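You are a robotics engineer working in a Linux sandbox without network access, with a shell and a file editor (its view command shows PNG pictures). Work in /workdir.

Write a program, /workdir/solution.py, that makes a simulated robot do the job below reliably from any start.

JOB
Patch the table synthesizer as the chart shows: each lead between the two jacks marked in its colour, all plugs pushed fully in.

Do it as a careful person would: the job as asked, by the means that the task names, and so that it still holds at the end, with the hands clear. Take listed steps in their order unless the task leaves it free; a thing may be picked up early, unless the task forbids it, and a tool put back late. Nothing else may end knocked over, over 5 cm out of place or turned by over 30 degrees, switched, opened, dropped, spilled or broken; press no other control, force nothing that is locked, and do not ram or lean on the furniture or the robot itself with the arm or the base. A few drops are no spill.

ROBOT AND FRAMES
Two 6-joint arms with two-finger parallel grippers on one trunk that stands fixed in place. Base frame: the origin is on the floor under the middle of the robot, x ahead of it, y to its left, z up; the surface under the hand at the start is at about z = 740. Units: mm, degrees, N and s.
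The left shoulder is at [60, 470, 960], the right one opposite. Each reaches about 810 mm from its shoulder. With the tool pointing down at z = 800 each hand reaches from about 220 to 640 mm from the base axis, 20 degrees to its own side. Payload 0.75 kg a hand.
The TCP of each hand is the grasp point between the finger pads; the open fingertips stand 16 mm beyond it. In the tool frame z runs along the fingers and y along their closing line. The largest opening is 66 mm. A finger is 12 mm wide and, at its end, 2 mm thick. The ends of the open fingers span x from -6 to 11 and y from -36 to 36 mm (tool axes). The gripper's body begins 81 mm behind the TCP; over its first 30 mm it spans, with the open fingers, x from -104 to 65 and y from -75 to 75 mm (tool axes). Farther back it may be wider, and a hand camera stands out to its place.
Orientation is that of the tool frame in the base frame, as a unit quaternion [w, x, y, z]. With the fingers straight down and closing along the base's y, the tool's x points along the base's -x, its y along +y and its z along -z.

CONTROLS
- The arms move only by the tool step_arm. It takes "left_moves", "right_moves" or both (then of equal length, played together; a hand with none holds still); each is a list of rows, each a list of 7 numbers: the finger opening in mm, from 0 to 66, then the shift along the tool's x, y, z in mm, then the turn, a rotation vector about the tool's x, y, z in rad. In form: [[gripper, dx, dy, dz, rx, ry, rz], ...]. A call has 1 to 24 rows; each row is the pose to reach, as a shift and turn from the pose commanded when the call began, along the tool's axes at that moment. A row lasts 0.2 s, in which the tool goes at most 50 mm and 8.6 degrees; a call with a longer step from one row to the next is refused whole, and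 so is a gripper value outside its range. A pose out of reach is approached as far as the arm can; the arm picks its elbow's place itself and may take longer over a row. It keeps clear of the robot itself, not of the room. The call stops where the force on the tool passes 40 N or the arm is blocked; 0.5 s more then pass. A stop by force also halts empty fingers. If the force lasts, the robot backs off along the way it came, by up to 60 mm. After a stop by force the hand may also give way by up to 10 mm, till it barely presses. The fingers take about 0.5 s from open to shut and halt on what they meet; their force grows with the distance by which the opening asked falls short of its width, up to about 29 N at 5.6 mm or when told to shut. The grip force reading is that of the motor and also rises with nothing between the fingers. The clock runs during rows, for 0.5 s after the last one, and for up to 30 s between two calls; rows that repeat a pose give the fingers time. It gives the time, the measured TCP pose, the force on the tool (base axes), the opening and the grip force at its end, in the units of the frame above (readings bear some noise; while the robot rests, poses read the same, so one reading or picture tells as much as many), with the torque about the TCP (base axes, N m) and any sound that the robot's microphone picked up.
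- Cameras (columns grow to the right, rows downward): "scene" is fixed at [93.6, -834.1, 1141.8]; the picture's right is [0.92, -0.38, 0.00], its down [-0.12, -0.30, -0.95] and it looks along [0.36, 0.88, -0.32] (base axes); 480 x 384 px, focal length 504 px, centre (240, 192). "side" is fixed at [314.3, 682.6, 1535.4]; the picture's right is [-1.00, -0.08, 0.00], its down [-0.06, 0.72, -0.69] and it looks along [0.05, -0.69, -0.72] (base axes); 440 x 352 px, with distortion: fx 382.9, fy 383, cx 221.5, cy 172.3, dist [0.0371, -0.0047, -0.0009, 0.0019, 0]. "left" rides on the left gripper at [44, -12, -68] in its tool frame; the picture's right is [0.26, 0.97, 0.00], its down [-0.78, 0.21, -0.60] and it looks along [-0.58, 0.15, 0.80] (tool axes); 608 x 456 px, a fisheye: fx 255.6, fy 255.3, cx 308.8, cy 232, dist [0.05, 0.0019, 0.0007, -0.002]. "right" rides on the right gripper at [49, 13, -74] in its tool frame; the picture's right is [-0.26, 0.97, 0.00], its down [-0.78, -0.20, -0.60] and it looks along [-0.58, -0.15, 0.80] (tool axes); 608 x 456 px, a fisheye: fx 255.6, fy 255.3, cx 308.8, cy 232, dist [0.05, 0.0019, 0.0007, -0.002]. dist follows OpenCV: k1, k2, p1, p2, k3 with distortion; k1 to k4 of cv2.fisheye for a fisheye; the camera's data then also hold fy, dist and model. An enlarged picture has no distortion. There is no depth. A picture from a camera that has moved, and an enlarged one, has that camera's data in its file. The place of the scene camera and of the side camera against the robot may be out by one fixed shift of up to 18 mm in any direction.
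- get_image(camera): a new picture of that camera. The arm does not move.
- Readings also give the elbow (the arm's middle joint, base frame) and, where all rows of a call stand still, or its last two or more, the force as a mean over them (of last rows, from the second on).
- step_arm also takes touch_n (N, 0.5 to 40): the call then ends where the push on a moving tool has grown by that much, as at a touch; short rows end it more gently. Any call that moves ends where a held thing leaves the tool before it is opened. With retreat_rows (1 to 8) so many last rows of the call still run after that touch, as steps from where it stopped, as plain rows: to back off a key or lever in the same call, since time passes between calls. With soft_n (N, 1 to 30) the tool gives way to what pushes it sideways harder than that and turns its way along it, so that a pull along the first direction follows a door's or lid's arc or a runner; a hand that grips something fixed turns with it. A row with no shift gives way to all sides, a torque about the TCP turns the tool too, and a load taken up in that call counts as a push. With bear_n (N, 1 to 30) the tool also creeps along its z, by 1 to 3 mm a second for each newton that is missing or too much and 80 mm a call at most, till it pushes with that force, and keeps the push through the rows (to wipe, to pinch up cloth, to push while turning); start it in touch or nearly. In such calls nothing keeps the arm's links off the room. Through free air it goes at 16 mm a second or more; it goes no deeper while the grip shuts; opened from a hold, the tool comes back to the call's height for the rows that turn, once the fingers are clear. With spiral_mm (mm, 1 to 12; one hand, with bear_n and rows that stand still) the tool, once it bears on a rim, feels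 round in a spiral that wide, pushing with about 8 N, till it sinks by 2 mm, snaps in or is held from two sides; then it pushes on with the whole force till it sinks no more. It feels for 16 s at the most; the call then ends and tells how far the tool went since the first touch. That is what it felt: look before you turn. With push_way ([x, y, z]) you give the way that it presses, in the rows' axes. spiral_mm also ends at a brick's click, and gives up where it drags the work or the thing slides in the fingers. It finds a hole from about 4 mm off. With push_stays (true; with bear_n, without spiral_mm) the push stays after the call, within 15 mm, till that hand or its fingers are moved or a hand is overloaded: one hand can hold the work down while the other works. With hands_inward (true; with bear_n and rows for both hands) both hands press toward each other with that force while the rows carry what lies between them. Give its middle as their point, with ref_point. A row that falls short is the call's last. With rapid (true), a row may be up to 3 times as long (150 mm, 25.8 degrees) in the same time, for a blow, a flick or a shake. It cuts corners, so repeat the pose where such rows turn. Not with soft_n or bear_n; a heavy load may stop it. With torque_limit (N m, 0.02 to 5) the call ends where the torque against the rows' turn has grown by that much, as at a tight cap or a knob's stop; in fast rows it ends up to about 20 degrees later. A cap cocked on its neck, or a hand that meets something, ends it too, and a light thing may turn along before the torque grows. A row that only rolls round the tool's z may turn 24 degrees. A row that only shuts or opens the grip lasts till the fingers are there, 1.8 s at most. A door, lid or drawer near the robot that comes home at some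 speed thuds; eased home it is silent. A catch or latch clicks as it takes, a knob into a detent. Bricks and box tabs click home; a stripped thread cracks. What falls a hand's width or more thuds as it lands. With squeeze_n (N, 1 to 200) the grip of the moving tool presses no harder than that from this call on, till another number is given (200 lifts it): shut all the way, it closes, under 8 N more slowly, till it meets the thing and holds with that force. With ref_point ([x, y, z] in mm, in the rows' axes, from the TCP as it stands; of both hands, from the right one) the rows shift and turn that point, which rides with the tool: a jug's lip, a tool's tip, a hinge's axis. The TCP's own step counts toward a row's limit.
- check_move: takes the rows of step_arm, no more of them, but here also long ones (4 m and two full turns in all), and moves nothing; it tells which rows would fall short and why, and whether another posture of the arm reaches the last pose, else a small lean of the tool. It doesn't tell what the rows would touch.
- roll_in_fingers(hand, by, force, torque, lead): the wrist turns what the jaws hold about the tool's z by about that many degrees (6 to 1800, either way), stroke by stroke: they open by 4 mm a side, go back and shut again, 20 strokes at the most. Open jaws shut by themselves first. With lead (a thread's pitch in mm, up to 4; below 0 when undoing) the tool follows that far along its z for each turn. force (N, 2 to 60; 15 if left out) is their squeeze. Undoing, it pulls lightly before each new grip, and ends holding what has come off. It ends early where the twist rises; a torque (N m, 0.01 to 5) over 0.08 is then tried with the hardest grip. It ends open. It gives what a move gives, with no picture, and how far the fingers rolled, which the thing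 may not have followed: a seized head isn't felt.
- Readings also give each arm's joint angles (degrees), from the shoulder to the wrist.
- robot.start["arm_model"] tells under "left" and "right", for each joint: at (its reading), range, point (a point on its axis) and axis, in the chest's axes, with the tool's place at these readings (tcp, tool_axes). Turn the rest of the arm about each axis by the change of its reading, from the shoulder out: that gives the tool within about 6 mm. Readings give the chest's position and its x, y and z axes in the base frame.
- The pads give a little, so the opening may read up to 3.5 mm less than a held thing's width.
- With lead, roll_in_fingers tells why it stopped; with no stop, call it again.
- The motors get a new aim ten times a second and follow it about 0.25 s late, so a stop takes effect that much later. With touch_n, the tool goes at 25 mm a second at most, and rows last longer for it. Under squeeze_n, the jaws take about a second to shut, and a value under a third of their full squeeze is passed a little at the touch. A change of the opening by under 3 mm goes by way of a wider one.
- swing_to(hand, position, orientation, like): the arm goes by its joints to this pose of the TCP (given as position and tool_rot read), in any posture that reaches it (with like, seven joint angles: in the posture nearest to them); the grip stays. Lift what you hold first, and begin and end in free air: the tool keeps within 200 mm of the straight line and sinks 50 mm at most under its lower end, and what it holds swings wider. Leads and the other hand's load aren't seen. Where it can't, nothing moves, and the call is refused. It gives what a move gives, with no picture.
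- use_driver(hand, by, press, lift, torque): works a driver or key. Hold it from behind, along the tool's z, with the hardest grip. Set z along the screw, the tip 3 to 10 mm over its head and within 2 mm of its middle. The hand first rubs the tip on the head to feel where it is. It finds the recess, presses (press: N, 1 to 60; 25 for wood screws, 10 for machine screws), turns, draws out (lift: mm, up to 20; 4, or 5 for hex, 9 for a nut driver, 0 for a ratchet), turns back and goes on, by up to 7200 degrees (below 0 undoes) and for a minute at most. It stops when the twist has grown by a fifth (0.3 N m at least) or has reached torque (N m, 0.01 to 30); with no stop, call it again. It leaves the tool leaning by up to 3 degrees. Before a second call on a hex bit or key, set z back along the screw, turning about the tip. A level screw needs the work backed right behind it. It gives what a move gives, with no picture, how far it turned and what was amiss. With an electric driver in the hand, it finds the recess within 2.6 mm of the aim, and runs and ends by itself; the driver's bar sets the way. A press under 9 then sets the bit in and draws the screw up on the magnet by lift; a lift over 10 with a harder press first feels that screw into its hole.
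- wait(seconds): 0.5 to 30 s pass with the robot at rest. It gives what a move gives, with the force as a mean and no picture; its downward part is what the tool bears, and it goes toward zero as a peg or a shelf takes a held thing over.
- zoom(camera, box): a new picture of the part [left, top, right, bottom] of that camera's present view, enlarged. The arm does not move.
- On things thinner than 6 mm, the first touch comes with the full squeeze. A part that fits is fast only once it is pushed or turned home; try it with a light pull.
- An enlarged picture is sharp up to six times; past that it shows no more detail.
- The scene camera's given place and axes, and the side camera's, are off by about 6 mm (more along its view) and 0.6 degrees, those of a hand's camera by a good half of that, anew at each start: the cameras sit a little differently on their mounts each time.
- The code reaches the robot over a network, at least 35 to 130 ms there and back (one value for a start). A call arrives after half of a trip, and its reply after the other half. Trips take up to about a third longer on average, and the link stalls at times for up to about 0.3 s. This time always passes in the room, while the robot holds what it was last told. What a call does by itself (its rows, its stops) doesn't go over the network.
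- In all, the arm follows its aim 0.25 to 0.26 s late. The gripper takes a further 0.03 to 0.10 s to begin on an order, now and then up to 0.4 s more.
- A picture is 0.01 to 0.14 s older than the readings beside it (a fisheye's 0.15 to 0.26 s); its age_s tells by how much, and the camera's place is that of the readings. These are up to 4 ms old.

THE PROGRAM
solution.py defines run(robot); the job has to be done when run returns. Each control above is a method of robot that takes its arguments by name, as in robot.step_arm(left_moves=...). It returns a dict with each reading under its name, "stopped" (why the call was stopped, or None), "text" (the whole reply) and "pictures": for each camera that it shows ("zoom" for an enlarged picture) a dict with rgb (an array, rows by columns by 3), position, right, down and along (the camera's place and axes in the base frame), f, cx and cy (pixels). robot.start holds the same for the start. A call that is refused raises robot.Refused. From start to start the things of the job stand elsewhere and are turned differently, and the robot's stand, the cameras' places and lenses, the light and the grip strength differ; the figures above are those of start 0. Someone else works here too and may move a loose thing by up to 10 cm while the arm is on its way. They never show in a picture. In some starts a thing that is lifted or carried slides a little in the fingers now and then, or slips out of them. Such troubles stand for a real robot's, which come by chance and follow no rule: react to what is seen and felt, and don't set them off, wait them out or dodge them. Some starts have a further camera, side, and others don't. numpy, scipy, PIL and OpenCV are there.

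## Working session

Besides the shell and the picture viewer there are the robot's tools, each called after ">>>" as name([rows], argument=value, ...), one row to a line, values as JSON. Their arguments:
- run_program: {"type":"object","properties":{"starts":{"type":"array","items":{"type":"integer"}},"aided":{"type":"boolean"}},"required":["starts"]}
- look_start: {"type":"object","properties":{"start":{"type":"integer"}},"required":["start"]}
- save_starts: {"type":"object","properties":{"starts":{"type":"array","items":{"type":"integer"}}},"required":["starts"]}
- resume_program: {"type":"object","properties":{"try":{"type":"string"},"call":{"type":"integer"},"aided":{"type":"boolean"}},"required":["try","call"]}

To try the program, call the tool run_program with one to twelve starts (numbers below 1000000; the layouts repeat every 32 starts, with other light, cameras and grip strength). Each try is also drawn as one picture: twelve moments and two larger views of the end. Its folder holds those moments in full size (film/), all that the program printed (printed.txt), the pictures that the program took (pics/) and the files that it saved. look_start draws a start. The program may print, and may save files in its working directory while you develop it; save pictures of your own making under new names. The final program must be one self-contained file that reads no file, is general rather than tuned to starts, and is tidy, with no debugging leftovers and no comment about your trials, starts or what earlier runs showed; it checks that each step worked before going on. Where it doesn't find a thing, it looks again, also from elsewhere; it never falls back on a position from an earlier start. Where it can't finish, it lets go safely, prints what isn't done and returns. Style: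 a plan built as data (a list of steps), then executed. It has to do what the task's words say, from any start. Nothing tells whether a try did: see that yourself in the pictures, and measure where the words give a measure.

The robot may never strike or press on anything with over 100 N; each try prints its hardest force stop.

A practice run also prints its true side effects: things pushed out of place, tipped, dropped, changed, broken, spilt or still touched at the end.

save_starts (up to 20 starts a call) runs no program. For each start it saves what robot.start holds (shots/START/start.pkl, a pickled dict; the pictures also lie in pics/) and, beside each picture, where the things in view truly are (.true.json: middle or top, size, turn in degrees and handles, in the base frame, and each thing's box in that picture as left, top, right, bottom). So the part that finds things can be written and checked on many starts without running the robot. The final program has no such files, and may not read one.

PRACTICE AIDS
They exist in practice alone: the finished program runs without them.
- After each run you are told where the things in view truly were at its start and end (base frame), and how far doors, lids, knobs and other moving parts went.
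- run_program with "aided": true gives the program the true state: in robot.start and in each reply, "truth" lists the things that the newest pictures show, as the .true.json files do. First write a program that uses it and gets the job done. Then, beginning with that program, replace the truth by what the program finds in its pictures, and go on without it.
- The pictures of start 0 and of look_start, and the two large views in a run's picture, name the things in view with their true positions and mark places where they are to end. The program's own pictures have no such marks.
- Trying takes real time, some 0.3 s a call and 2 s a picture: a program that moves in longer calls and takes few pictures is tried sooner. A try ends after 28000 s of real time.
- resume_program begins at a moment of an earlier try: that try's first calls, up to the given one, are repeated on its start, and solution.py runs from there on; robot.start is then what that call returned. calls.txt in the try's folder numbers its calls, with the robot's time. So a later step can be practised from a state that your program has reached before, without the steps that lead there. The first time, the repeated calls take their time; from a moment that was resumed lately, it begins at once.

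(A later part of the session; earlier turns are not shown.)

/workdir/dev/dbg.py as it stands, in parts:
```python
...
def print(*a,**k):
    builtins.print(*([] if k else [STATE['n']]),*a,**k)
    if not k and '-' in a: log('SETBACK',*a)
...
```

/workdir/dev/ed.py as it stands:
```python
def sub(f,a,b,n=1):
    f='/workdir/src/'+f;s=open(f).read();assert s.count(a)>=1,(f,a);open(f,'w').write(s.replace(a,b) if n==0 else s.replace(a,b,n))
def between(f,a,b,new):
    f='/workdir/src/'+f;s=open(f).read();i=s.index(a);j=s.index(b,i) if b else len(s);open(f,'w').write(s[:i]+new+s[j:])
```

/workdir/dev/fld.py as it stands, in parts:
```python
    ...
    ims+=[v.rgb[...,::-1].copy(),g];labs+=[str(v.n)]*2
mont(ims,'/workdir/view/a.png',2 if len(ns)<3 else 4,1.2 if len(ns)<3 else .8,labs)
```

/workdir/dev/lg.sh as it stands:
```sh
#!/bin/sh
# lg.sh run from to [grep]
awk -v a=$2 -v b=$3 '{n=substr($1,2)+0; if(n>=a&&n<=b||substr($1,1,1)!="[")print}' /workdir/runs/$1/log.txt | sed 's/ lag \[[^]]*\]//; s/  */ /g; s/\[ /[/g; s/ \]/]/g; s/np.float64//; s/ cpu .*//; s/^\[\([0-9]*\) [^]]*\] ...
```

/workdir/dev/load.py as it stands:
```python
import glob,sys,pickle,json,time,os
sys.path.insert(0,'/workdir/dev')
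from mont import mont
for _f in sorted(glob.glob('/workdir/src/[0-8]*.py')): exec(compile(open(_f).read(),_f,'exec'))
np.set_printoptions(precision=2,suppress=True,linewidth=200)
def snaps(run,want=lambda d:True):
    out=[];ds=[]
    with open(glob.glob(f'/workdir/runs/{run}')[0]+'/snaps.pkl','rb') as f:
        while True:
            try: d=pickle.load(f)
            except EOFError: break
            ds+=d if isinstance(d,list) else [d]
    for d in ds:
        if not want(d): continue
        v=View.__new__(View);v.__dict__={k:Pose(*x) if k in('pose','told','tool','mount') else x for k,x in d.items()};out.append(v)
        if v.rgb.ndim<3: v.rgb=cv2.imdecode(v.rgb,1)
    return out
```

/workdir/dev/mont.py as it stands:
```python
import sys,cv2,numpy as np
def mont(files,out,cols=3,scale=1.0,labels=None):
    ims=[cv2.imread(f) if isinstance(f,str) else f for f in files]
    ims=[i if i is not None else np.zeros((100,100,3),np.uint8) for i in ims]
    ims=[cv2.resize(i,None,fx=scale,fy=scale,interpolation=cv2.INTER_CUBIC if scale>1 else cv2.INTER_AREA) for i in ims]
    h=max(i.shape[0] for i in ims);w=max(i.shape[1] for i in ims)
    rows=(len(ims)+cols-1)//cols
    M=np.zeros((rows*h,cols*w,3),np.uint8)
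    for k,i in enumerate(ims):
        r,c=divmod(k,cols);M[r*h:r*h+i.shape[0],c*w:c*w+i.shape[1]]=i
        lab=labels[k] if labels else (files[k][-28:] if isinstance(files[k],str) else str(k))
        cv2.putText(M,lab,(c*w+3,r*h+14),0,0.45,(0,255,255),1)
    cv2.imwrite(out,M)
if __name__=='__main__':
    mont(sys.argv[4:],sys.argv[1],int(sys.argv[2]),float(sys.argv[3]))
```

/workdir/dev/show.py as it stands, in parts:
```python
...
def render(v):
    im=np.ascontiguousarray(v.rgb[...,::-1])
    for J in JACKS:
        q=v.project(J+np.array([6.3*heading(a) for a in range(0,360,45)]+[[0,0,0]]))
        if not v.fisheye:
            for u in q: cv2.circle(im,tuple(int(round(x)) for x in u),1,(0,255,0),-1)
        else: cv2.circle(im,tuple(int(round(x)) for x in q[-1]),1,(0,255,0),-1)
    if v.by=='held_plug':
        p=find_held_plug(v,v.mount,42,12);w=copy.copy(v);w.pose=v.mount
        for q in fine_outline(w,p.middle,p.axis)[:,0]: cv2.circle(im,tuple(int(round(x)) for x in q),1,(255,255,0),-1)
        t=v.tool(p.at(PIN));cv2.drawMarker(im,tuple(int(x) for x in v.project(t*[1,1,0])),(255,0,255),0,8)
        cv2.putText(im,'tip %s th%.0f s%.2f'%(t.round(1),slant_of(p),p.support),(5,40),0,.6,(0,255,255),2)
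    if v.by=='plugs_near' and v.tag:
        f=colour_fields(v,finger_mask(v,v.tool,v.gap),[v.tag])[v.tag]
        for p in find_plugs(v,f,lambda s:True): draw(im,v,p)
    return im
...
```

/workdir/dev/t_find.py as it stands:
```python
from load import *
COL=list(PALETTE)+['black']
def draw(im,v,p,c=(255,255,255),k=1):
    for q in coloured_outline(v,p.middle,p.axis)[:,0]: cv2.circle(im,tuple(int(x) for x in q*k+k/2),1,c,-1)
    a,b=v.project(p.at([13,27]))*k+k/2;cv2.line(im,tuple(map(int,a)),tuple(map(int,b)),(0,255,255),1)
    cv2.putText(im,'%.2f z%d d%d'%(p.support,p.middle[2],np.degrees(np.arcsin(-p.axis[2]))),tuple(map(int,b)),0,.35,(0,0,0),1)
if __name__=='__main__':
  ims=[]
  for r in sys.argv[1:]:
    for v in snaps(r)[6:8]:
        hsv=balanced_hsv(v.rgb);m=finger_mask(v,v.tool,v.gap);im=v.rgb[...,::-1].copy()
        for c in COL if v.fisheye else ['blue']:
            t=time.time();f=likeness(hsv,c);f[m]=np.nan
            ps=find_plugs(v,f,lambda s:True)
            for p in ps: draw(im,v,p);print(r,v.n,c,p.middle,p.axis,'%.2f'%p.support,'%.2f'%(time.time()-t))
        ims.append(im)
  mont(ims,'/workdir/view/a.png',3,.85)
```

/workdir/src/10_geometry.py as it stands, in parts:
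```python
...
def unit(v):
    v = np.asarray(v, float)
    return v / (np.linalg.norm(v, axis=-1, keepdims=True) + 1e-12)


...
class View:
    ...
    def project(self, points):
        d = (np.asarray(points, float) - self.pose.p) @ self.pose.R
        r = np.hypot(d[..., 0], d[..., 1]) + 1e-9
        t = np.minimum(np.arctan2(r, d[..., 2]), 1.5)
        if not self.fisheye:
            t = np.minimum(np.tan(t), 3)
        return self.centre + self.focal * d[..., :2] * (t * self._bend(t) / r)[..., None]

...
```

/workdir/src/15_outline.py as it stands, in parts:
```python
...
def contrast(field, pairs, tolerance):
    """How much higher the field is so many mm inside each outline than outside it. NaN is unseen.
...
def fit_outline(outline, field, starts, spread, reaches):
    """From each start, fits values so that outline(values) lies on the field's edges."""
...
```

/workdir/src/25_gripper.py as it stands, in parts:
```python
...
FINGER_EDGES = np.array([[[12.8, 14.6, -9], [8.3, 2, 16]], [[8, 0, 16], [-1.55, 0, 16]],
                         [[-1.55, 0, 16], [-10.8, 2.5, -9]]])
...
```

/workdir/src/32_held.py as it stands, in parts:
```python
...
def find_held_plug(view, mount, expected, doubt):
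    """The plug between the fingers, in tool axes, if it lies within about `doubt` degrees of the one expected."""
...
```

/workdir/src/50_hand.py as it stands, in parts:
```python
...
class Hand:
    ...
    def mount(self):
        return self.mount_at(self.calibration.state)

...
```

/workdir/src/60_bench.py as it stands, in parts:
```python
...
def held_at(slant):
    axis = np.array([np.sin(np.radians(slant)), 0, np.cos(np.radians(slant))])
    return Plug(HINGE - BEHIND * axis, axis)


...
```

```bash
cd /workdir/dev; sed -i 's|s/>> seat \\\[\\(.\\), .\*th\\(\[-0-9\]\*\\).\*), \\(\[0-9\]\*\\)\\\]/|s/>> seat \\[\\(.\\), .*th\\([-0-9]*\\).*), \\([0-9]*\\), [a-z]*\\]/|' sum.sh; cat sum.sh | cut -c1-400; W=190 sh lg.sh 018_start66 0 62
```

```text
#!/bin/sh
# sum.sh run from to : compact story
W=200 sh lg.sh $1 ${2:-0} ${3:-9999} '<< search|>> seat|>> hand_over|>> pull_out|>> turn_plug|>> hang|SETBACK|<< ease_in|<< seat|>> find_panel' | sed 's/<< search \[\([a-z]*\)\] -> /@\1 /; s/ th[-0-9]* s\(0\...\|1.00\))\]$/ \1/; s/Plug(//; s/>> seat \[\(.\), .*th\([-0-9]*\).*), \([0-9]*\), [a-z]*\]/seat\3\1 th\2/; s/>> hand_over.*/RELAY/; s/>> pull_out \[\(.\), \([0-9]*\).*/pull\2\1/; s/[0-9]* >> 
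0 >> find_panel [l]
1 r move [-114.2 -449.9 180.6] err [-1.1 -0.6 -2.9] [0.8 0.7 -0.2] F [0.9, 0.8, 2.3] gap 66.0 0.1 strain 0.0 {'rest': 1}
2 l move [-67.5 41.7 193.1] err [0.5 -1.1 -0.5] [-0.1 0.4 0.1] F [-2.7, 4.3, -1.1] gap 49.9 0.0 strain 0.0 {'rest': 1, 'opening': 50}
3 l bearings True [12.9 5.2 6.] [-3.65 4.53 -1.41] [50] panel [429.6 -4.9 795.4] 2.79
3 << find_panel [l] -> None
4 l move [-38.3 42.3 149.3] err [-0.1 -0.1 0.5] [-0. -0.1 -0.] F [-2.4, 4.7, -1.0] gap 49.9 0.1 strain 0.0 {'rest': 1}
5 l bearings True [0.2 1.6 -0.4] [-0.23 -0. -0.03] (0.5, 1.5) panel [429.7 -7.4 795.5] 2.8
6 << find_fingertips [] -> True
7 l move [15.8 61.6 107.6] err [0.1 1.1 2.3] [-0.3 0.1 -0.] F [-5.8, 5.0, -1.1] gap 49.9 0.0 strain 0.0 {'rest': 1}
8 l bearings True [-2.9 -3. -0.5] [-0.41 0.1 -0.2] (0.5, 1.5) panel [423.8 -14.2 796.4] 2.78
9 l move [-21.7 52.6 57.8] err [-0.1 1.1 1.2] [0.3 -0.2 0.2] F [0.9, -4.3, -0.8] gap 49.9 0.1 strain 0.0 {'rest': 1}
10 l bearings True [4.6 -3.2 1.8] [0.08 -0.54 0.3] (0.5, 1.5) panel [432.1 -9.5 796.8] 3.66
11 l move [-14.5 76.2 96.8] err [0.1 0.1 0.4] [-0.1 -0.2 -0.2] F [-4.3, 6.3, -0.4] gap 49.9 0.1 strain 0.0 {'rest': 1}
12 l bearings True [-0. 3.3 -0.5] [-0.12 0.1 0.] (0.5, 1.5) panel [437.9 -9.3 796.6] 4.11
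13 l move [32.2 315.6 177.9] err [-3.5 -3.5 -0.5] [-0.7 0.3 -0.2] F [5.6, -2.4, 0.1] gap 66.0 0.0 strain 0.0 {'rest': 1, 'opening': 66}
16 >> find_panel [r]
17 l move [-68.3 463.5 181.8] err [-0.5 -1.2 -0.7] [-0.6 0.1 0.2] F [4.3, -0.2, 0.0] gap 66.0 0.0 strain 0.0 {'rest': 1}
18 r move [-69.6 -44. 191.4] err [-1.7 -1. -2.1] [-0.5 -0.1 0.] F [-2.9, -5.3, -2.1] gap 49.9 0.1 strain 0.0 {'rest': 1, 'opening': 50}
19 r bearings True [-11.3 -9.4 0.1] [-3.27 -2.23 0.02] [50] panel [451.5 -4. 796.5] 5.16
19 << find_panel [r] -> None
20 r move [-36.8 -44.8 149.8] err [1. -2.3 1.6] [-0.1 0.1 -0.] F [-3.5, -5.6, -1.3] gap 49.9 0.0 strain 0.0 {'rest': 1}
21 r bearings True [-0.1 0.1 -0.3] [-0.06 -0.13 0.05] (0.5, 1.5) panel [452. -4.1 796.5] 5.04
22 << find_fingertips [] -> True
23 r move [14.6 -58.1 111.] err [-0.5 -0.3 -1.8] [0. 0.3 -0.] F [-6.8, -6.1, -1.5] gap 49.9 0.0 strain 0.0 {'rest': 1}
24 r bearings True [0.2 -0. 0.3] [-0.16 -0.26 0.05] (0.5, 1.5) panel [453. -3.8 796.7] 4.91
25 r move [-12.8 -43.8 65.6] err [-0. 1.1 -0.7] [-0.2 -0.1 -0.] F [4.1, 4.5, -0.6] gap 49.9 0.0 strain 0.0 {'rest': 1}
26 r bearings True [0.8 -0.3 0.1] [0.09 0.1 -0.16] (0.5, 1.5) panel [453.1 -3.6 796.6] 4.55
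27 r move [-13. -73.2 101.9] err [-0. 2. -1.5] [0. 0.3 0.1] F [-4.2, -5.4, -1.3] gap 49.9 0.1 strain 0.0 {'rest': 1}
28 r bearings True [0.2 0. -0.2] [0.13 -0.04 0.03] (0.5, 1.5) panel [453. -3.5 796.7] 4.67
29 r move [35.7 -319.9 182.9] err [-1.9 2.3 -2.] [0.6 0.3 0.2] F [-0.5, -0.2, -3.2] gap 66.0 0.0 strain 0.0 {'rest': 1, 'opening': 66}
33 r move [20. -63.6 224.2] err [-2.4 0.5 2.5] [0. -0.3 -0.4] F [3.4, 4.7, 0.7] gap 66.0 0.0 strain 0.0 {'rest': 1, 'opening': 66}
35 {'orange': array([49.79, -280.52, -49.5]), 'yellow': array([70.77, 303.61, -49.5]), 'blue': array([-67. , 245.09, -49.5]), 'black': array([107.54, 240.47, -49.5]), 'pink': array([206.38, 
35 << order [] -> [pink, blue, black, orange, red, yellow, green, purple]
35 >> plug_in [pink]
35 >> search [pink]
36 r move [-149.7 -433.8 180.4] err [2.1 1.2 -1.8] [0.7 -0.1 0.3] F [4.8, 0.8, 0.3] gap 66.0 0.0 strain 0.0 {'rest': 1}
37 l move [122.1 217.1 172.4] err [0.3 3. -0.6] [0. 0.2 -0.] F [-4.5, 2.7, -1.5] gap 66.0 0.0 strain 0.0 {'rest': 1, 'opening': 66}
38 l bearings False [0. 0. 0.] [0. 0. 0.] (0.5, 1.5) panel [453. -3.5 796.7] 4.67
39 << plugs_near [l, [187.7 176.56 -49.5], pink] -> [Plug([186.6 171.3 -48.6] [-0.09 -0.99 -0.07] th-127 s0.88), Plug([224.1 166.3 -48.7] [-0.09 -0.99 -0.07] th-126 s0.84)]
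39 << grasp [l, Plug([186.6 171.3 -48.6] [-0.09 -0.99 -0.07] th-127 s0.88)] -> [9.2, Pose([187. 177. -38.] z[0.21 -0.18 -0.96])]
39 << grasp [r, Plug([186.6 171.3 -48.6] [-0.09 -0.99 -0.07] th-127 s0.88)] -> [inf, None]
39 << grasp [l, Plug([224.1 166.3 -48.7] [-0.09 -0.99 -0.07] th-126 s0.84)] -> [9.5, Pose([223. 173. -37.] z[0.36 -0.19 -0.91])]
39 << grasp [r, Plug([224.1 166.3 -48.7] [-0.09 -0.99 -0.07] th-126 s0.84)] -> [inf, None]
39 << search [pink] -> [l, Plug([186.6 171.3 -48.6] [-0.09 -0.99 -0.07] th-127 s0.88)]
39 >> pick [l, Plug([186.6 171.3 -48.6] [-0.09 -0.99 -0.07] th-127 s0.88), pink]
39 << grasp [l, Plug([186.6 171.3 -48.6] [-0.09 -0.99 -0.07] th-127 s0.88)] -> [9.2, Pose([187. 177. -38.] z[0.21 -0.18 -0.96])]
41 l move [184.3 178.7 -14.7] err [1.9 0.5 2.2] [0.3 0.1 0.3] F [0.6, -0.8, 2.4] gap 31.9 0.1 strain 0.0 {'rest': 1, 'opening': 32}
42 << plugs_near [l, [186.64 171.28 -48.58], pink] -> [Plug([185.7 170.9 -49.4] [-0.12 -0.99 -0.1] th-129 s0.95), Plug([223.1 166.1 -49.7] [-0.14 -0.99 0.01] th-84 s0.69)]
42 << sight [l, Plug([186.6 171.3 -48.6] [-0.09 -0.99 -0.07] th-127 s0.88), pink] -> Plug([185.7 170.9 -49.4] [-0.12 -0.99 -0.1] th-129 s0.95)
42 << grasp [l, Plug([185.7 170.9 -49.4] [-0.12 -0.99 -0.1] th-129 s0.95)] -> [14.2, Pose([185. 175. -37.] z[0.28 0. -0.96])]
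43 l move [183.6 170.8 -30.9] err [0.6 -0.9 -0.4] [-0.2 0.2 0.1] F [-7.0, 3.8, 2.0] gap 21.1 0.0 strain 0.0 {'opening': 21, 'pace': 12}
44 l move [188.3 171.5 -47.8] err [0.3 -0.3 0.] [0.1 0.1 -0.2] F [-6.7, 5.1, 1.1] gap 21.1 0.1 strain 0.0 {'pace': 8, 'push': array([0., 0., 0.])}
45 l move [190.8 170.9 -47.6] err [0. 0. 0.] [0. 0. 0.] F [1.4, -1.4, 1.8] gap 0.0 21.3 strain 0.0 {'opening': 0, 'squeeze_n': 200}
45 SETBACK patch pink - the fingers stand 0.0 mm apart, which is not a plug
46 >> recover [pink]
47 l move [192.4 169.5 -45.1] err [1.6 -1.4 2.5] [-0.1 -0.2 0.] F [-5.7, 3.0, -1.0] gap 0.0 21.3 strain 0.0 {'push': array([0., 0., 0.])}
48 l move [192.8 169.5 -44.6] err [0. 0. 0.] [0. 0. 0.] F [4.0, -3.1, -0.4] gap 21.1 0.1 strain 0.0 {'opening': 21}
49 l move [166.3 169.8 69.5] err [-0.4 -0.3 -2.1] [-0.1 0.1 0.] F [-0.6, -0.2, -3.1] gap 21.1 0.1 strain 0.0 {'pace': 25}
50 l move [165.1 170.5 117.5] err [-1.2 0.6 -2.5] [0. 0. -0.1] F [0.2, 0.2, -1.4] gap 21.1 0.2 strain 0.0 
51 l move [165.6 168.4 152.8] err [-0.7 -1.4 2.8] [-0.2 -0. 0.3] F [7.9, -5.7, 1.2] gap 21.1 0.1 strain 0.0 
51 << recover [pink] -> None
51 >> plug_in [pink]
51 >> search [pink]
52 l move [121. 216.6 176.7] err [-0.9 2.4 3.7] [0.1 -0.4 -0.1] F [5.0, -4.4, 0.6] gap 65.7 0.1 strain 0.0 {'rest': 1, 'opening': 66}
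53 l bearings False [0. 0. 0.] [0. 0. 0.] (0.5, 1.5) panel [453. -3.5 796.7] 4.67
54 << plugs_near [l, [193.02 176.25 -49.5], pink] -> [Plug([192.1 170.1 -48.8] [-0.05 -1. -0.05] th-135 s0.88), Plug([223.6 166. -48.6] [-0.09 -0.99 -0.07] th-131 s0.84)]
54 << grasp [l, Plug([192.1 170.1 -48.8] [-0.05 -1. -0.05] th-135 s0.88)] -> [5.4, Pose([192. 174. -37.] z[0.28 0. -0.96])]
54 << grasp [r, Plug([192.1 170.1 -48.8] [-0.05 -1. -0.05] th-135 s0.88)] -> [inf, None]
54 << grasp [l, Plug([223.6 166. -48.6] [-0.09 -0.99 -0.07] th-131 s0.84)] -> [9.2, Pose([222. 172. -37.] z[0.36 -0.19 -0.91])]
54 << grasp [r, Plug([223.6 166. -48.6] [-0.09 -0.99 -0.07] th-131 s0.84)] -> [inf, None]
54 << search [pink] -> [l, Plug([192.1 170.1 -48.8] [-0.05 -1. -0.05] th-135 s0.88)]
54 >> pick [l, Plug([192.1 170.1 -48.8] [-0.05 -1. -0.05] th-135 s0.88), pink]
54 << grasp [l, Plug([192.1 170.1 -48.8] [-0.05 -1. -0.05] th-135 s0.88)] -> [5.4, Pose([192. 174. -37.] z[0.28 0. -0.96])]
56 l move [188.2 171.1 -13.4] err [2.4 -0.1 3.7] [0. -0.5 -0.5] F [0.5, -0.3, 1.3] gap 31.6 0.1 strain 0.0 {'rest': 1, 'opening': 32}
57 << plugs_near [l, [192.12 170.14 -48.84], pink] -> [Plug([190.5 168.8 -50.2] [-0.08 -1. -0.] th-93 s0.94), Plug([222.2 164.7 -50.2] [-0.13 -0.99 0.01] th-86 s0.71)]
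57 << sight [l, Plug([192.1 170.1 -48.8] [-0.05 -1. -0.05] th-135 s0.88), pink] -> Plug([190.5 168.8 -50.2] [-0.08 -1. -0.] th-93 s0.94)
57 << grasp [l, Plug([190.5 168.8 -50.2] [-0.08 -1. -0.] th-93 s0.94)] -> [7.2, Pose([190. 173. -38.] z[0.28 0. -0.96])]
58 l move [190.4 169.3 -27.7] err [2.6 -0.6 3.6] [-0.1 -0.3 0.2] F [-5.1, 3.3, 1.8] gap 20.5 0.2 strain 0.0 {'opening': 21, 'pace': 12}
59 l move [193.3 167.2 -48.] err [0.5 -2.8 0.6] [-0.1 -0.2 -0.3] F [-6.9, 3.9, 1.6] gap 20.5 0.1 strain 1.0 {'pace': 8, 'push': array([0., 0., 0.])}
60 l move [195.2 169.9 -46.8] err [2.4 -0. 1.8] [-0.1 -0.2 0.1] F [7.4, -4.7, -1.4] gap 20.5 0.0 strain 0.9 {'pace': 8, 'push': array([-0.55, 2. , -0.57])}
61 l move [195. 170.4 -47.4] err [0. 0. 0.] [0. 0. 0.] F [9.4, -5.1, -2.1] gap 0.0 21.0 strain 1.0 {'opening': 0, 'squeeze_n': 200}
61 SETBACK patch pink - the fingers stand 0.0 mm apart, which is not a plug
62 >> recover [pink]
```

>>> save_starts(starts=[38,45,56,66])

```text
shots/38: start.pkl, pics/000_scene.true.json, pics/000_right.true.json, pics/000_left.true.json, pics/000_side.true.json
shots/45: start.pkl, pics/000_scene.true.json, pics/000_right.true.json, pics/000_left.true.json, pics/000_side.true.json
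shots/56: start.pkl, pics/000_scene.true.json, pics/000_right.true.json, pics/000_left.true.json, pics/000_side.true.json
shots/66: start.pkl, pics/000_scene.true.json, pics/000_right.true.json, pics/000_left.true.json, pics/000_side.true.json
```

```bash
cd /workdir/dev; cat > t_tips.py <<'EOF'
from load import *
# all fingertip pictures of all runs, with the fit
def fit(view,mount,gap):
    view.pose = mount
    grey = cv2.cvtColor(view.rgb, cv2.COLOR_RGB2GRAY).astype(np.float32)
    field = -np.minimum(cv2.GaussianBlur(grey, (0, 0), 1), 130) / 100
    points = np.concatenate([np.linspace(*edge, 14)[1:-1] for edge in FINGER_EDGES]) + [0, gap / 2, 0]
    runs = np.repeat(FINGER_EDGES[:, 1] - FINGER_EDGES[:, 0], 12, 0)
    points, runs = np.r_[points, points * [1, -1, 1]], np.r_[runs, runs * [-1, 1, -1]]
    pairs = np.stack([points, points + unit(np.cross(points - mount.p, runs))], 1)
    shifts = np.mgrid[-8:9:1.3, -8:9:1.3, -21:22:3].reshape(3, -1).T @ mount.R.T
    best = shifts[np.argmax(contrast(field, view.project(pairs[::2] + shifts[:, None, None]), 1.2))]
    shift = fit_outline(lambda by: view.project(pairs + by), field, best, [3, 3, 3], (2, 1, 1, 0.5))
    return pairs,shift,contrast(field, view.project(pairs + shift), 0.4)
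ims=[];labs=[]
for run in sys.argv[1:]:
    for v in snaps(run,lambda d:d['by']=='find_fingertips'):
        pairs,shift,c=fit(v,v.mount,v.gap)
        im=np.ascontiguousarray(v.rgb[...,::-1]); im=np.uint8(255*(im/255)**.6)
        for q in v.project(pairs[:,0]): cv2.circle(im,tuple(int(round(x)) for x in q),1,(0,0,255),-1)
        for q in v.project(pairs[:,0]+shift): cv2.circle(im,tuple(int(round(x)) for x in q),2,(0,255,0),-1)
        print(run,v.n,v.hand,(shift@v.mount.R).round(1),round(c,2))
        ims.append(im);labs.append(f'{run} {v.n}')
mont(ims,'/workdir/view/a.png',4 if len(ims)>4 else 2,.7 if len(ims)>4 else 1,labs)
EOF
python3 t_tips.py 018_start66 018_start56 018_start38 018_start45
```

```text
018_start66 6 left [ 2.5 -7.9  5.6] 0.27
018_start66 22 right [ 0.2 -1.5  0.1] 0.55
018_start56 6 left [0.7 1.  2.6] 0.71
018_start56 22 right [-0.2  2.  -1.8] 0.55
018_start38 6 left [ 1.5  0.4 -6. ] 0.56
018_start38 22 right [1.5 1.2 1.3] 0.59
018_start45 6 left [-0.6  2.1 -2.5] 0.66
018_start45 22 right [-0.7  5.   5.5] 0.62
```

View /workdir/view/a.png

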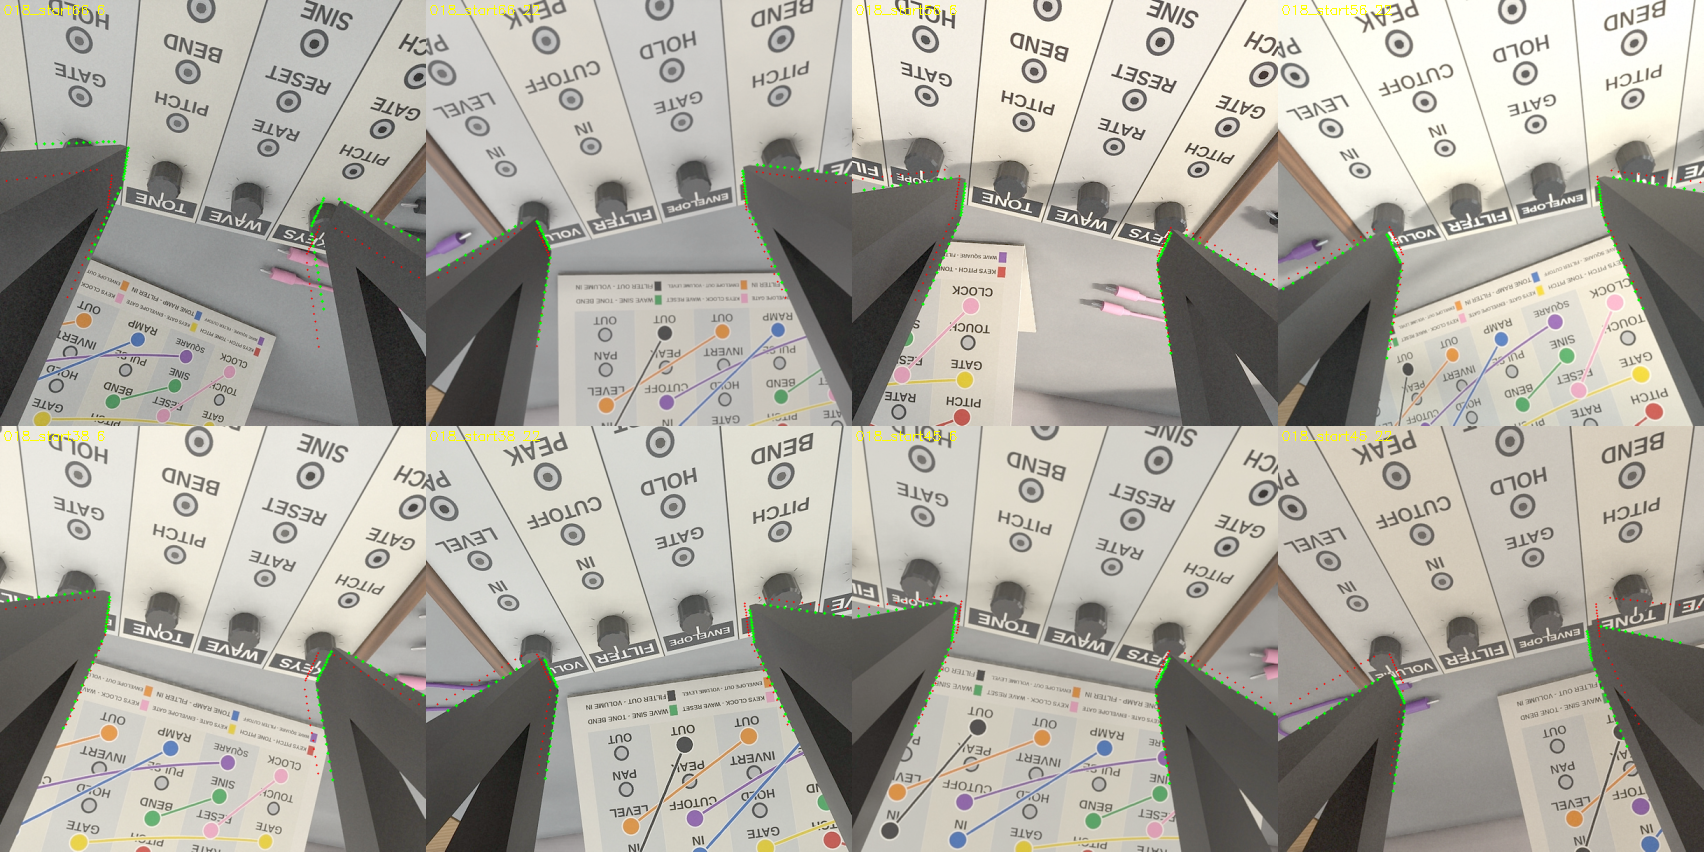

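```bash
cd /workdir/dev; sh sum.sh 018_start56; cat ../runs/018_start56/printed.txt | tail -30; python3 t_replay.py 018_start56
```

```text
0 FINDPANEL 16 FINDPANEL
38 @red [r, [17 -239 -48] [0.19 0.98 -0.09] 0.90 turn hang 58 seat8r th41 T OK
74 @red [r, [56 -191 -33] [-0.19 -0.57 -0.8] 0.82 84 seat0r th49 T OK
102 @yellow [l, [-17 266 -49] [-0.13 -0.99 0.04] 0.87 turn 111 FINDPANEL hang 124 seat1l th41 T OK
140 @yellow [l, [71 219 -36] [-0.34 0.65 -0.68] 0.93 151 seat12l th34 T OK
201 @pink None 201 SETBACK patch pink - no loose plug was found within reach
219 @pink [l, [297 173 -43] [0.39 -0.81 -0.43] 0.83 227 SETBACK patch pink - the fingers stand 0.0 mm apart, which is not a plug
254 @pink [l, [196 -2.2 19] [0.37 0.61 -0.7] 0.66 257 SETBACK patch pink - the plug is not where it was seen
273 @pink [l, [197 0.6 16] [0.37 0.61 -0.7] 0.67 276 SETBACK patch pink - the plug is not where it was seen
283 @green [r, [-130 -311 -48] [0.44 0.9 0.07] 0.90 turn hang 303 seat9r th40 F F 328 SETBACK patch green - the plug lies askew in the fingers
342 @green [r, [17 -225 -48] [-0.71 -0.7 0.05] 0.83 turn hang 360 seat9r th40 F 375 SETBACK patch green - the plug lies askew in the fingers
388 @green [r, [-15 -245 -38] [-0.81 -0.02 -0.59] 0.78 turn hang 412 seat9r th41 F 427 SETBACK patch green - the plug lies askew in the fingers
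440 @green [r, [-8.8 -234 -48] [-0.99 0.05 -0.09] 0.93 turn hang 460 seat9r th42 F 475 SETBACK patch green - the plug lies askew in the fingers
488 @blue [l, [-105 227 -47] [-0.09 -0.98 -0.15] 0.88 turn hang 508 seat11l th38 T OK
525 @blue [l, [60 220 -40] [0.72 0.46 -0.52] 0.84 turn 540 seat16l th40 T OK
559 @purple [r, [128 -251 -48] [-0.23 0.97 0.09] 0.87 turn turn 583 SETBACK patch purple - the plug lies askew in the fingers
596 @purple [r, [-3.7 -239 -49] [-1. -0.06 0.] 0.91 turn hang 616 seat17r th46 621 SETBACK patch purple - the plug lies askew in the fingers
634 @purple [r, [58 -265 -47] [-0.84 -0.53 -0.12] 0.82 turn hang 654 seat17r th43 F F 678 SETBACK patch purple - the fingers stand 6.2 mm apart, which is not a plug
688 @purple [r, [24 -214 -46] [0.85 0.45 -0.28] 0.92 turn hang 709 seat17r th38 F F 734 SETBACK patch purple - the plug lies askew in the fingers
748 @black [l, [114 266 -47] [-0.38 -0.92 0.12] 0.80 750 SETBACK patch black - the plug is not where it was seen
757 @black [l, [112 265 -40] [-0.21 -0.83 -0.52] 0.74 turn 772 RELAY hang T 787 pull7r 793 SETBACK patch black - the fingers stand 2.2 mm apart, which is not a plug
811 @black [r, [-55 84 25] [-0.31 0.06 -0.95] 0.58 814 SETBACK patch black - the plug is not where it was seen 
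201 patch pink - no loose plug was found within reach
227 patch pink - the fingers stand 0.0 mm apart, which is not a plug
257 patch pink - the plug is not where it was seen
276 patch pink - the plug is not where it was seen
328 patch green - the plug lies askew in the fingers
375 patch green - the plug lies askew in the fingers
427 patch green - the plug lies askew in the fingers
475 patch green - the plug lies askew in the fingers
583 patch purple - the plug lies askew in the fingers
621 patch purple - the plug lies askew in the fingers
678 patch purple - the fingers stand 6.2 mm apart, which is not a plug
734 patch purple - the plug lies askew in the fingers
750 patch black - the plug is not where it was seen
793 patch black - the fingers stand 2.2 mm apart, which is not a plug
814 patch black - the plug is not where it was seen
818 Not patched: orange, green, purple, pink, black
111 l check_bearings True [0.5] [-0.7 -1.8  0.9] [ 0.1 -0.1  0.2] panel [384.3 -23.2 794.9] 0.14 0.0s
187 r look True [0.5] [-0.4  1.6 -0.3] [-0.1  0.1  0.1] panel [384.2 -24.  794.5] 0.15 0.0s
252 r look False [0.5, 1.5] [0. 0. 0.] [0. 0. 0.] panel [383.6 -23.  794.3] 0.22 0.0s
270 r look False [0.5, 1.5] [0. 0. 0.] [0. 0. 0.] panel [383.5 -23.1 794.3] 0.24 0.0s
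557 r look False [0.5, 1.5] [0. 0. 0.] [0. 0. 0.] panel [383.2 -23.6 794.3] 0.22 0.0s
678 r enter False [0.5, 1.5] [0. 0. 0.] [0. 0. 0.] panel [384.3 -23.3 794.4] 0.11 0.0s
rms [0.4  0.58 0.52 0.08 0.06 0.11] 67 panel [384.1 -22.8 794.6] 0.27
```

```bash
cd /workdir/dev; W=200 sh lg.sh 018_start56 283 330 | sed 's/array//g; s/strain 0.0//' | grep -v grasp; python3 - <<'EOF'
from ed import *
s=open('show.py').read()
s=s.replace("p=find_held_plug(v,v.mount,42,12)","p=find_held_plug(v,v.mount,held_at(42),14)")
open('show.py','w').write(s)
EOF
python3 show.py 018_start56 299-328
```

```text
283 << plugs_near [r, [-132.19 -315.2 -49.5], green] -> [Plug([-130.5 -311.8 -48.6] [0.44 0.9 0.07] th81 s0.90), Plug([-164.4 -294.9 -48.9] [0.45 0.89 0.05] th84 s0.60)]
283 << search [green] -> [r, Plug([-130.5 -311.8 -48.6] [0.44 0.9 0.07] th81 s0.90)]
283 >> pick [r, Plug([-130.5 -311.8 -48.6] [0.44 0.9 0.07] th81 s0.90), green]
285 r move [-125.3 -314.6 -14.8] err [2. 0.9 1.9] [0.3 -0.4 -0.1] F [0.8, 0.7, 4.0] gap 32.5 0.1  {'rest': 1, 'opening': 32}
286 << plugs_near [r, [-130.45 -311.75 -48.62], green] -> [Plug([-130.8 -312.1 -48.9] [0.45 0.89 0.02] th88 s0.94), Plug([-164.5 -295.3 -48.5] [0.46 0.89 0.02] th87 s0.61)]
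286 << sight [r, Plug([-130.5 -311.8 -48.6] [0.44 0.9 0.07] th81 s0.90), green] -> Plug([-130.8 -312.1 -48.9] [0.45 0.89 0.02] th88 s0.94)
287 r move [-127.6 -314. -30.] err [1.7 0.7 1.] [0.3 -0.3 0.1] F [1.0, -0.2, 1.2] gap 20.5 0.0  {'opening': 21, 'pace': 12}
288 r move [-130.2 -313.5 -48.2] err [1. -0.2 0.6] [0.1 -0.3 -0.] F [1.7, 0.2, 2.5] gap 20.5 0.2  {'pace': 8, 'push': ([0., 0., 0.])}
289 r move [-130.5 -313.5 -48.4] err [0. 0. 0.] [0. 0. 0.] F [-0.3, -0.1, 1.8] gap 10.5 31.5  {'opening': 0, 'squeeze_n': 200}
290 r move [-129.1 -314.9 -14.] err [0.3 -0.6 -0.4] [-0.3 0.1 0.2] F [-1.2, 0.4, -4.0] gap 10.5 30.7  {'pace': 20}
290 << pick [r, Plug([-130.5 -311.8 -48.6] [0.44 0.9 0.07] th81 s0.90), green] -> 89.6
290 >> turn_plug [r, None]
290 << ledge [r, None] -> [[-48. -180. 3.], 90]
292 r move [-49.2 -193.4 101.2] err [-1.2 -0.4 -1.8] [-0.2 -0.2 -0.1] F [0.2, 0.8, 1.6] gap 10.5 31.3  {'rest': 1, 'pace': 32}
293 r bearings True [0.5 -0.1 -0.2] [-0.03 -0.04 0.02] (0.5, 1.5) panel [416.6 1. 794.4] 4.1
294 r move [-48.3 -193.2 38.1] err [-0.3 -0.2 0.1] [-0.4 0. -0.3] F [0.8, 0.1, 2.4] gap 10.5 30.8  {'pace': 32}
295 r move [-48. -192.5 14.3] err [0.1 -0.5 -0.7] [-0.1 0.1 -0.1] F [0.7, -0.1, 2.2] gap 11.2 5.5  {'squeeze_n': 4, 'rest': 1}
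296 r move [-47. -186.9 -18.9] err [1. -2.4 0.1] [-0.1 0.2 0.2] F [-4.1, -7.2, 4.3] gap 11.5 2.9  {'pace': 6, 'push': ([0., 0., 0.])}
297 r move [-46.5 -196.4 -18.6] err [1.5 -0.3 -1.6] [-0.1 0.1 -0.] F [2.6, 1.7, -3.1] gap 10.8 31.1  {'squeeze_n': 200, 'pace': 6}
298 r move [-47.2 -199.6 50.3] err [0.9 0.4 -2.7] [0.2 0.1 0.2] F [0.0, -0.3, -2.5] gap 10.8 31.2  
298 << turn_plug [r, None] -> None
299 << held_plug [r, Plug([5.7 0. 7.9] [0.64 0. 0.77] th40 s0.00)] -> Plug([5.8 -0.1 8.1] [0.63 -0. 0.77] th39 s0.65)
299 >> hang_out [r, 10.0, -240.0]
300 r move [-48.4 -199.9 266.7] err [-1.1 -0.2 -3.3] [-0.6 0.3 0.] F [1.2, 0.7, -2.2] gap 10.8 30.9  {'pace': 30}
301 r move [8.8 -240.2 267.7] err [-1.1 -0.2 -2.2] [-0.3 0.5 0.] F [-4.4, -1.7, -1.0] gap 10.8 30.7  {'pace': 30}
302 r move [11. -239.1 130.8] err [1. 0.9 0.8] [0. -0. -0.] F [0.9, 0.2, 2.0] gap 10.8 30.6  {'pace': 30}
302 << hang_out [r, 10.0, -240.0] -> None
303 << held_plug [r, Plug([5.8 -0.1 8.1] [0.63 -0. 0.77] th39 s0.65)] -> Plug([5.8 -0. 8.] [0.64 -0. 0.77] th40 s0.58)
303 >> seat [r, Plug([5.8 -0. 8.] [0.64 -0. 0.77] th40 s0.58), 9, green]
304 r move [3.7 24.9 58.8] err [1.3 -0.1 0.2] [-0.2 -0.3 0.1] F [0.2, 2.1, 2.4] gap 10.8 31.0  {'rest': 1, 'pace': 32}
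305 r bearings True [0.2 -0.8 0.2] [0.12 -0.02 0.13] (0.5, 1.5) panel [416.4 1.3 794.4] 4.03
306 r move [21. 31.6 42.7] err [0.9 2.7 8.1] [0.3 -0.8 0.4] F [-5.2, -5.9, 6.4] gap 10.8 30.9  {'pace': 15, 'rest': 1}
307 r bearings True [-2.1 -0.4 0.4] [0.23 0.08 -0.8] (0.5, 1.5) panel [418.3 2.5 794.5] 4.58
308 << held_plug [r, Plug([5.8 -0. 8.] [0.64 -0. 0.77] th40 s0.58)] -> Plug([6. 0.1 8.1] [0.65 0.01 0.76] th40 s0.46)
309 r move [21.9 33. 42.4] err [1.6 4. 12.6] [1. -1.1 0.2] F [-4.7, -3.3, 9.8] gap 10.8 31.4  {'pace': 3}
310 r move [22.7 33.6 42.] err [2.4 4.6 16.1] [0.9 -1.1 0.6] F [-2.6, -2.4, 20.9] gap 10.8 31.0  {'pace': 3, 'push': ([-0., -0., -2.])}
311 r move [22.8 33.5 41.8] err [2.5 4.5 16.] [1. -1.4 0.6] F [-1.0, 1.3, 22.3] gap 10.8 30.8  {'pace': 3, 'push': ([-2.5, -2.5, -3.])}
312 r move [22.6 33.3 41.6] err [2.3 4.3 15.8] [0.9 -1.5 0.5] F [-1.7, -2.0, 20.5] gap 10.8 31.1  {'pace': 3, 'push': ([-2.5, -2.5, -4.])}
313 r move [22.2 33. 41.5] err [1.9 4. 15.7] [0.7 -1.2 0.6] F [-0.8, 0.8, 20.9] gap 10.8 31.3  {'pace': 3, 'push': ([-2.5, -2.5, -5.])}
314 r move [22.4 33. 41.] err [2.1 4. 15.2] [0.9 -1.4 0.6] F [0.1, 1.7, 22.5] gap 10.8 31.0  {'pace': 3, 'push': ([-2.5, -2.5, -7.])}
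314 << ease_in [r, Plug([6. 0.1 8.1] [0.65 0.01 0.76] th40 s0.46), 12, [16. 28. 0.]] -> False
315 r move [21.6 31.6 47.] err [-0.7 -1.2 -8.9] [-0.8 1. -0.5] F [-0.3, -0.5, -1.9] gap 10.8 31.3  {'pace': 15, 'push': ([0., 0., 0.])}
316 r move [20.3 31.2 39.3] err [0.2 2.3 4.6] [0.4 -0.2 0.1] F [-5.8, -4.9, 9.4] gap 10.8 30.4  {'pace': 15, 'rest': 1}
317 r bearings True [-0.3 0.1 0.4] [0.17 0.04 -0.17] (0.5, 1.5) panel [418.5 2.6 794.5] 4.68
318 << held_plug [r, Plug([6. 0.1 8.1] [0.65 0.01 0.76] th40 s0.46)] -> Plug([4.7 -0. 7.] [0.81 0. 0.58] th55 s0.53)
319 r move [14.9 33.7 28.4] err [-5.2 4.7 -0.6] [0.2 0.1 0.4] F [0.8, 7.2, 3.1] gap 10.8 31.0  {'pace': 3}
320 r move [15.1 33.9 27.9] err [-5.1 4.8 2.7] [-0. -0.4 1.2] F [-7.0, 0.3, 16.0] gap 10.8 30.9  {'pace': 3, 'push': ([-0., -0., -2.])}
321 r move [15.3 34. 27.9] err [-4.8 4.9 2.8] [0.2 -0.3 0.9] F [-11.5, -2.2, 13.7] gap 10.8 30.2  {'pace': 3, 'push': ([2.5, -2.5, -3.])}
322 r move [15.4 34.2 27.9] err [-4.7 5.1 2.8] [0.1 -0.3 0.9] F [-7.9, 3.0, 12.6] gap 10.8 30.5  {'pace': 3, 'push': ([2.5, -2.5, -4.])}
323 r move [15.5 34.3 27.9] err [-4.6 5.2 2.8] [0.1 -0.3 1.] F [-8.2, 2.4, 15.0] gap 10.8 30.8  {'pace': 3, 'push': ([2.5, -2.5, -5.])}
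324 r move [15.5 34.3 27.8] err [-4.6 5.2 2.7] [0.3 -0.3 0.7] F [-6.3, 2.6, 14.8] gap 10.8 30.6  {'pace': 3, 'push': ([2.5, -2.5, -7.])}
324 << ease_in [r, Plug([4.7 -0. 7.] [0.81 0. 0.58] th55 s0.53), 12, [16. 28. 0.]] -> False
325 r move [14.1 31.6 30.6] err [-1.3 -2.5 -12.1] [-1. 1. 0.1] F [2.4, 7.6, -4.3] gap 10.8 31.1  {'pace': 15, 'push': ([0., 0., 0.])}
326 r move [14.9 31.1 28.6] err [-5.2 2.3 -5.4] [-0.5 0.5 0.2] F [-6.3, -0.3, 6.0] gap 10.8 31.0  {'pace': 15, 'rest': 1}
327 r bearings True [2.3 -0.3 0.5] [-0.26 -0.03 0.78] (0.5, 1.5) panel [416.9 2. 794.3] 4.23
328 << held_plug [r, Plug([4.7 -0. 7.] [0.81 0. 0.58] th55 s0.53)] -> Plug([4.1 -0.1 7.2] [0.84 -0.01 0.55] th57 s0.32)
328 SETBACK patch green - the plug lies askew in the fingers
329 >> recover [green]
330 r move [18.8 25.7 59.9] err [2.5 -5.7 -8.7] [-0.7 0.6 -0.3] F [0.6, 1.0, -2.9] gap 10.8 31.3  {'squeeze_n': 200, 'pace': 15}
```

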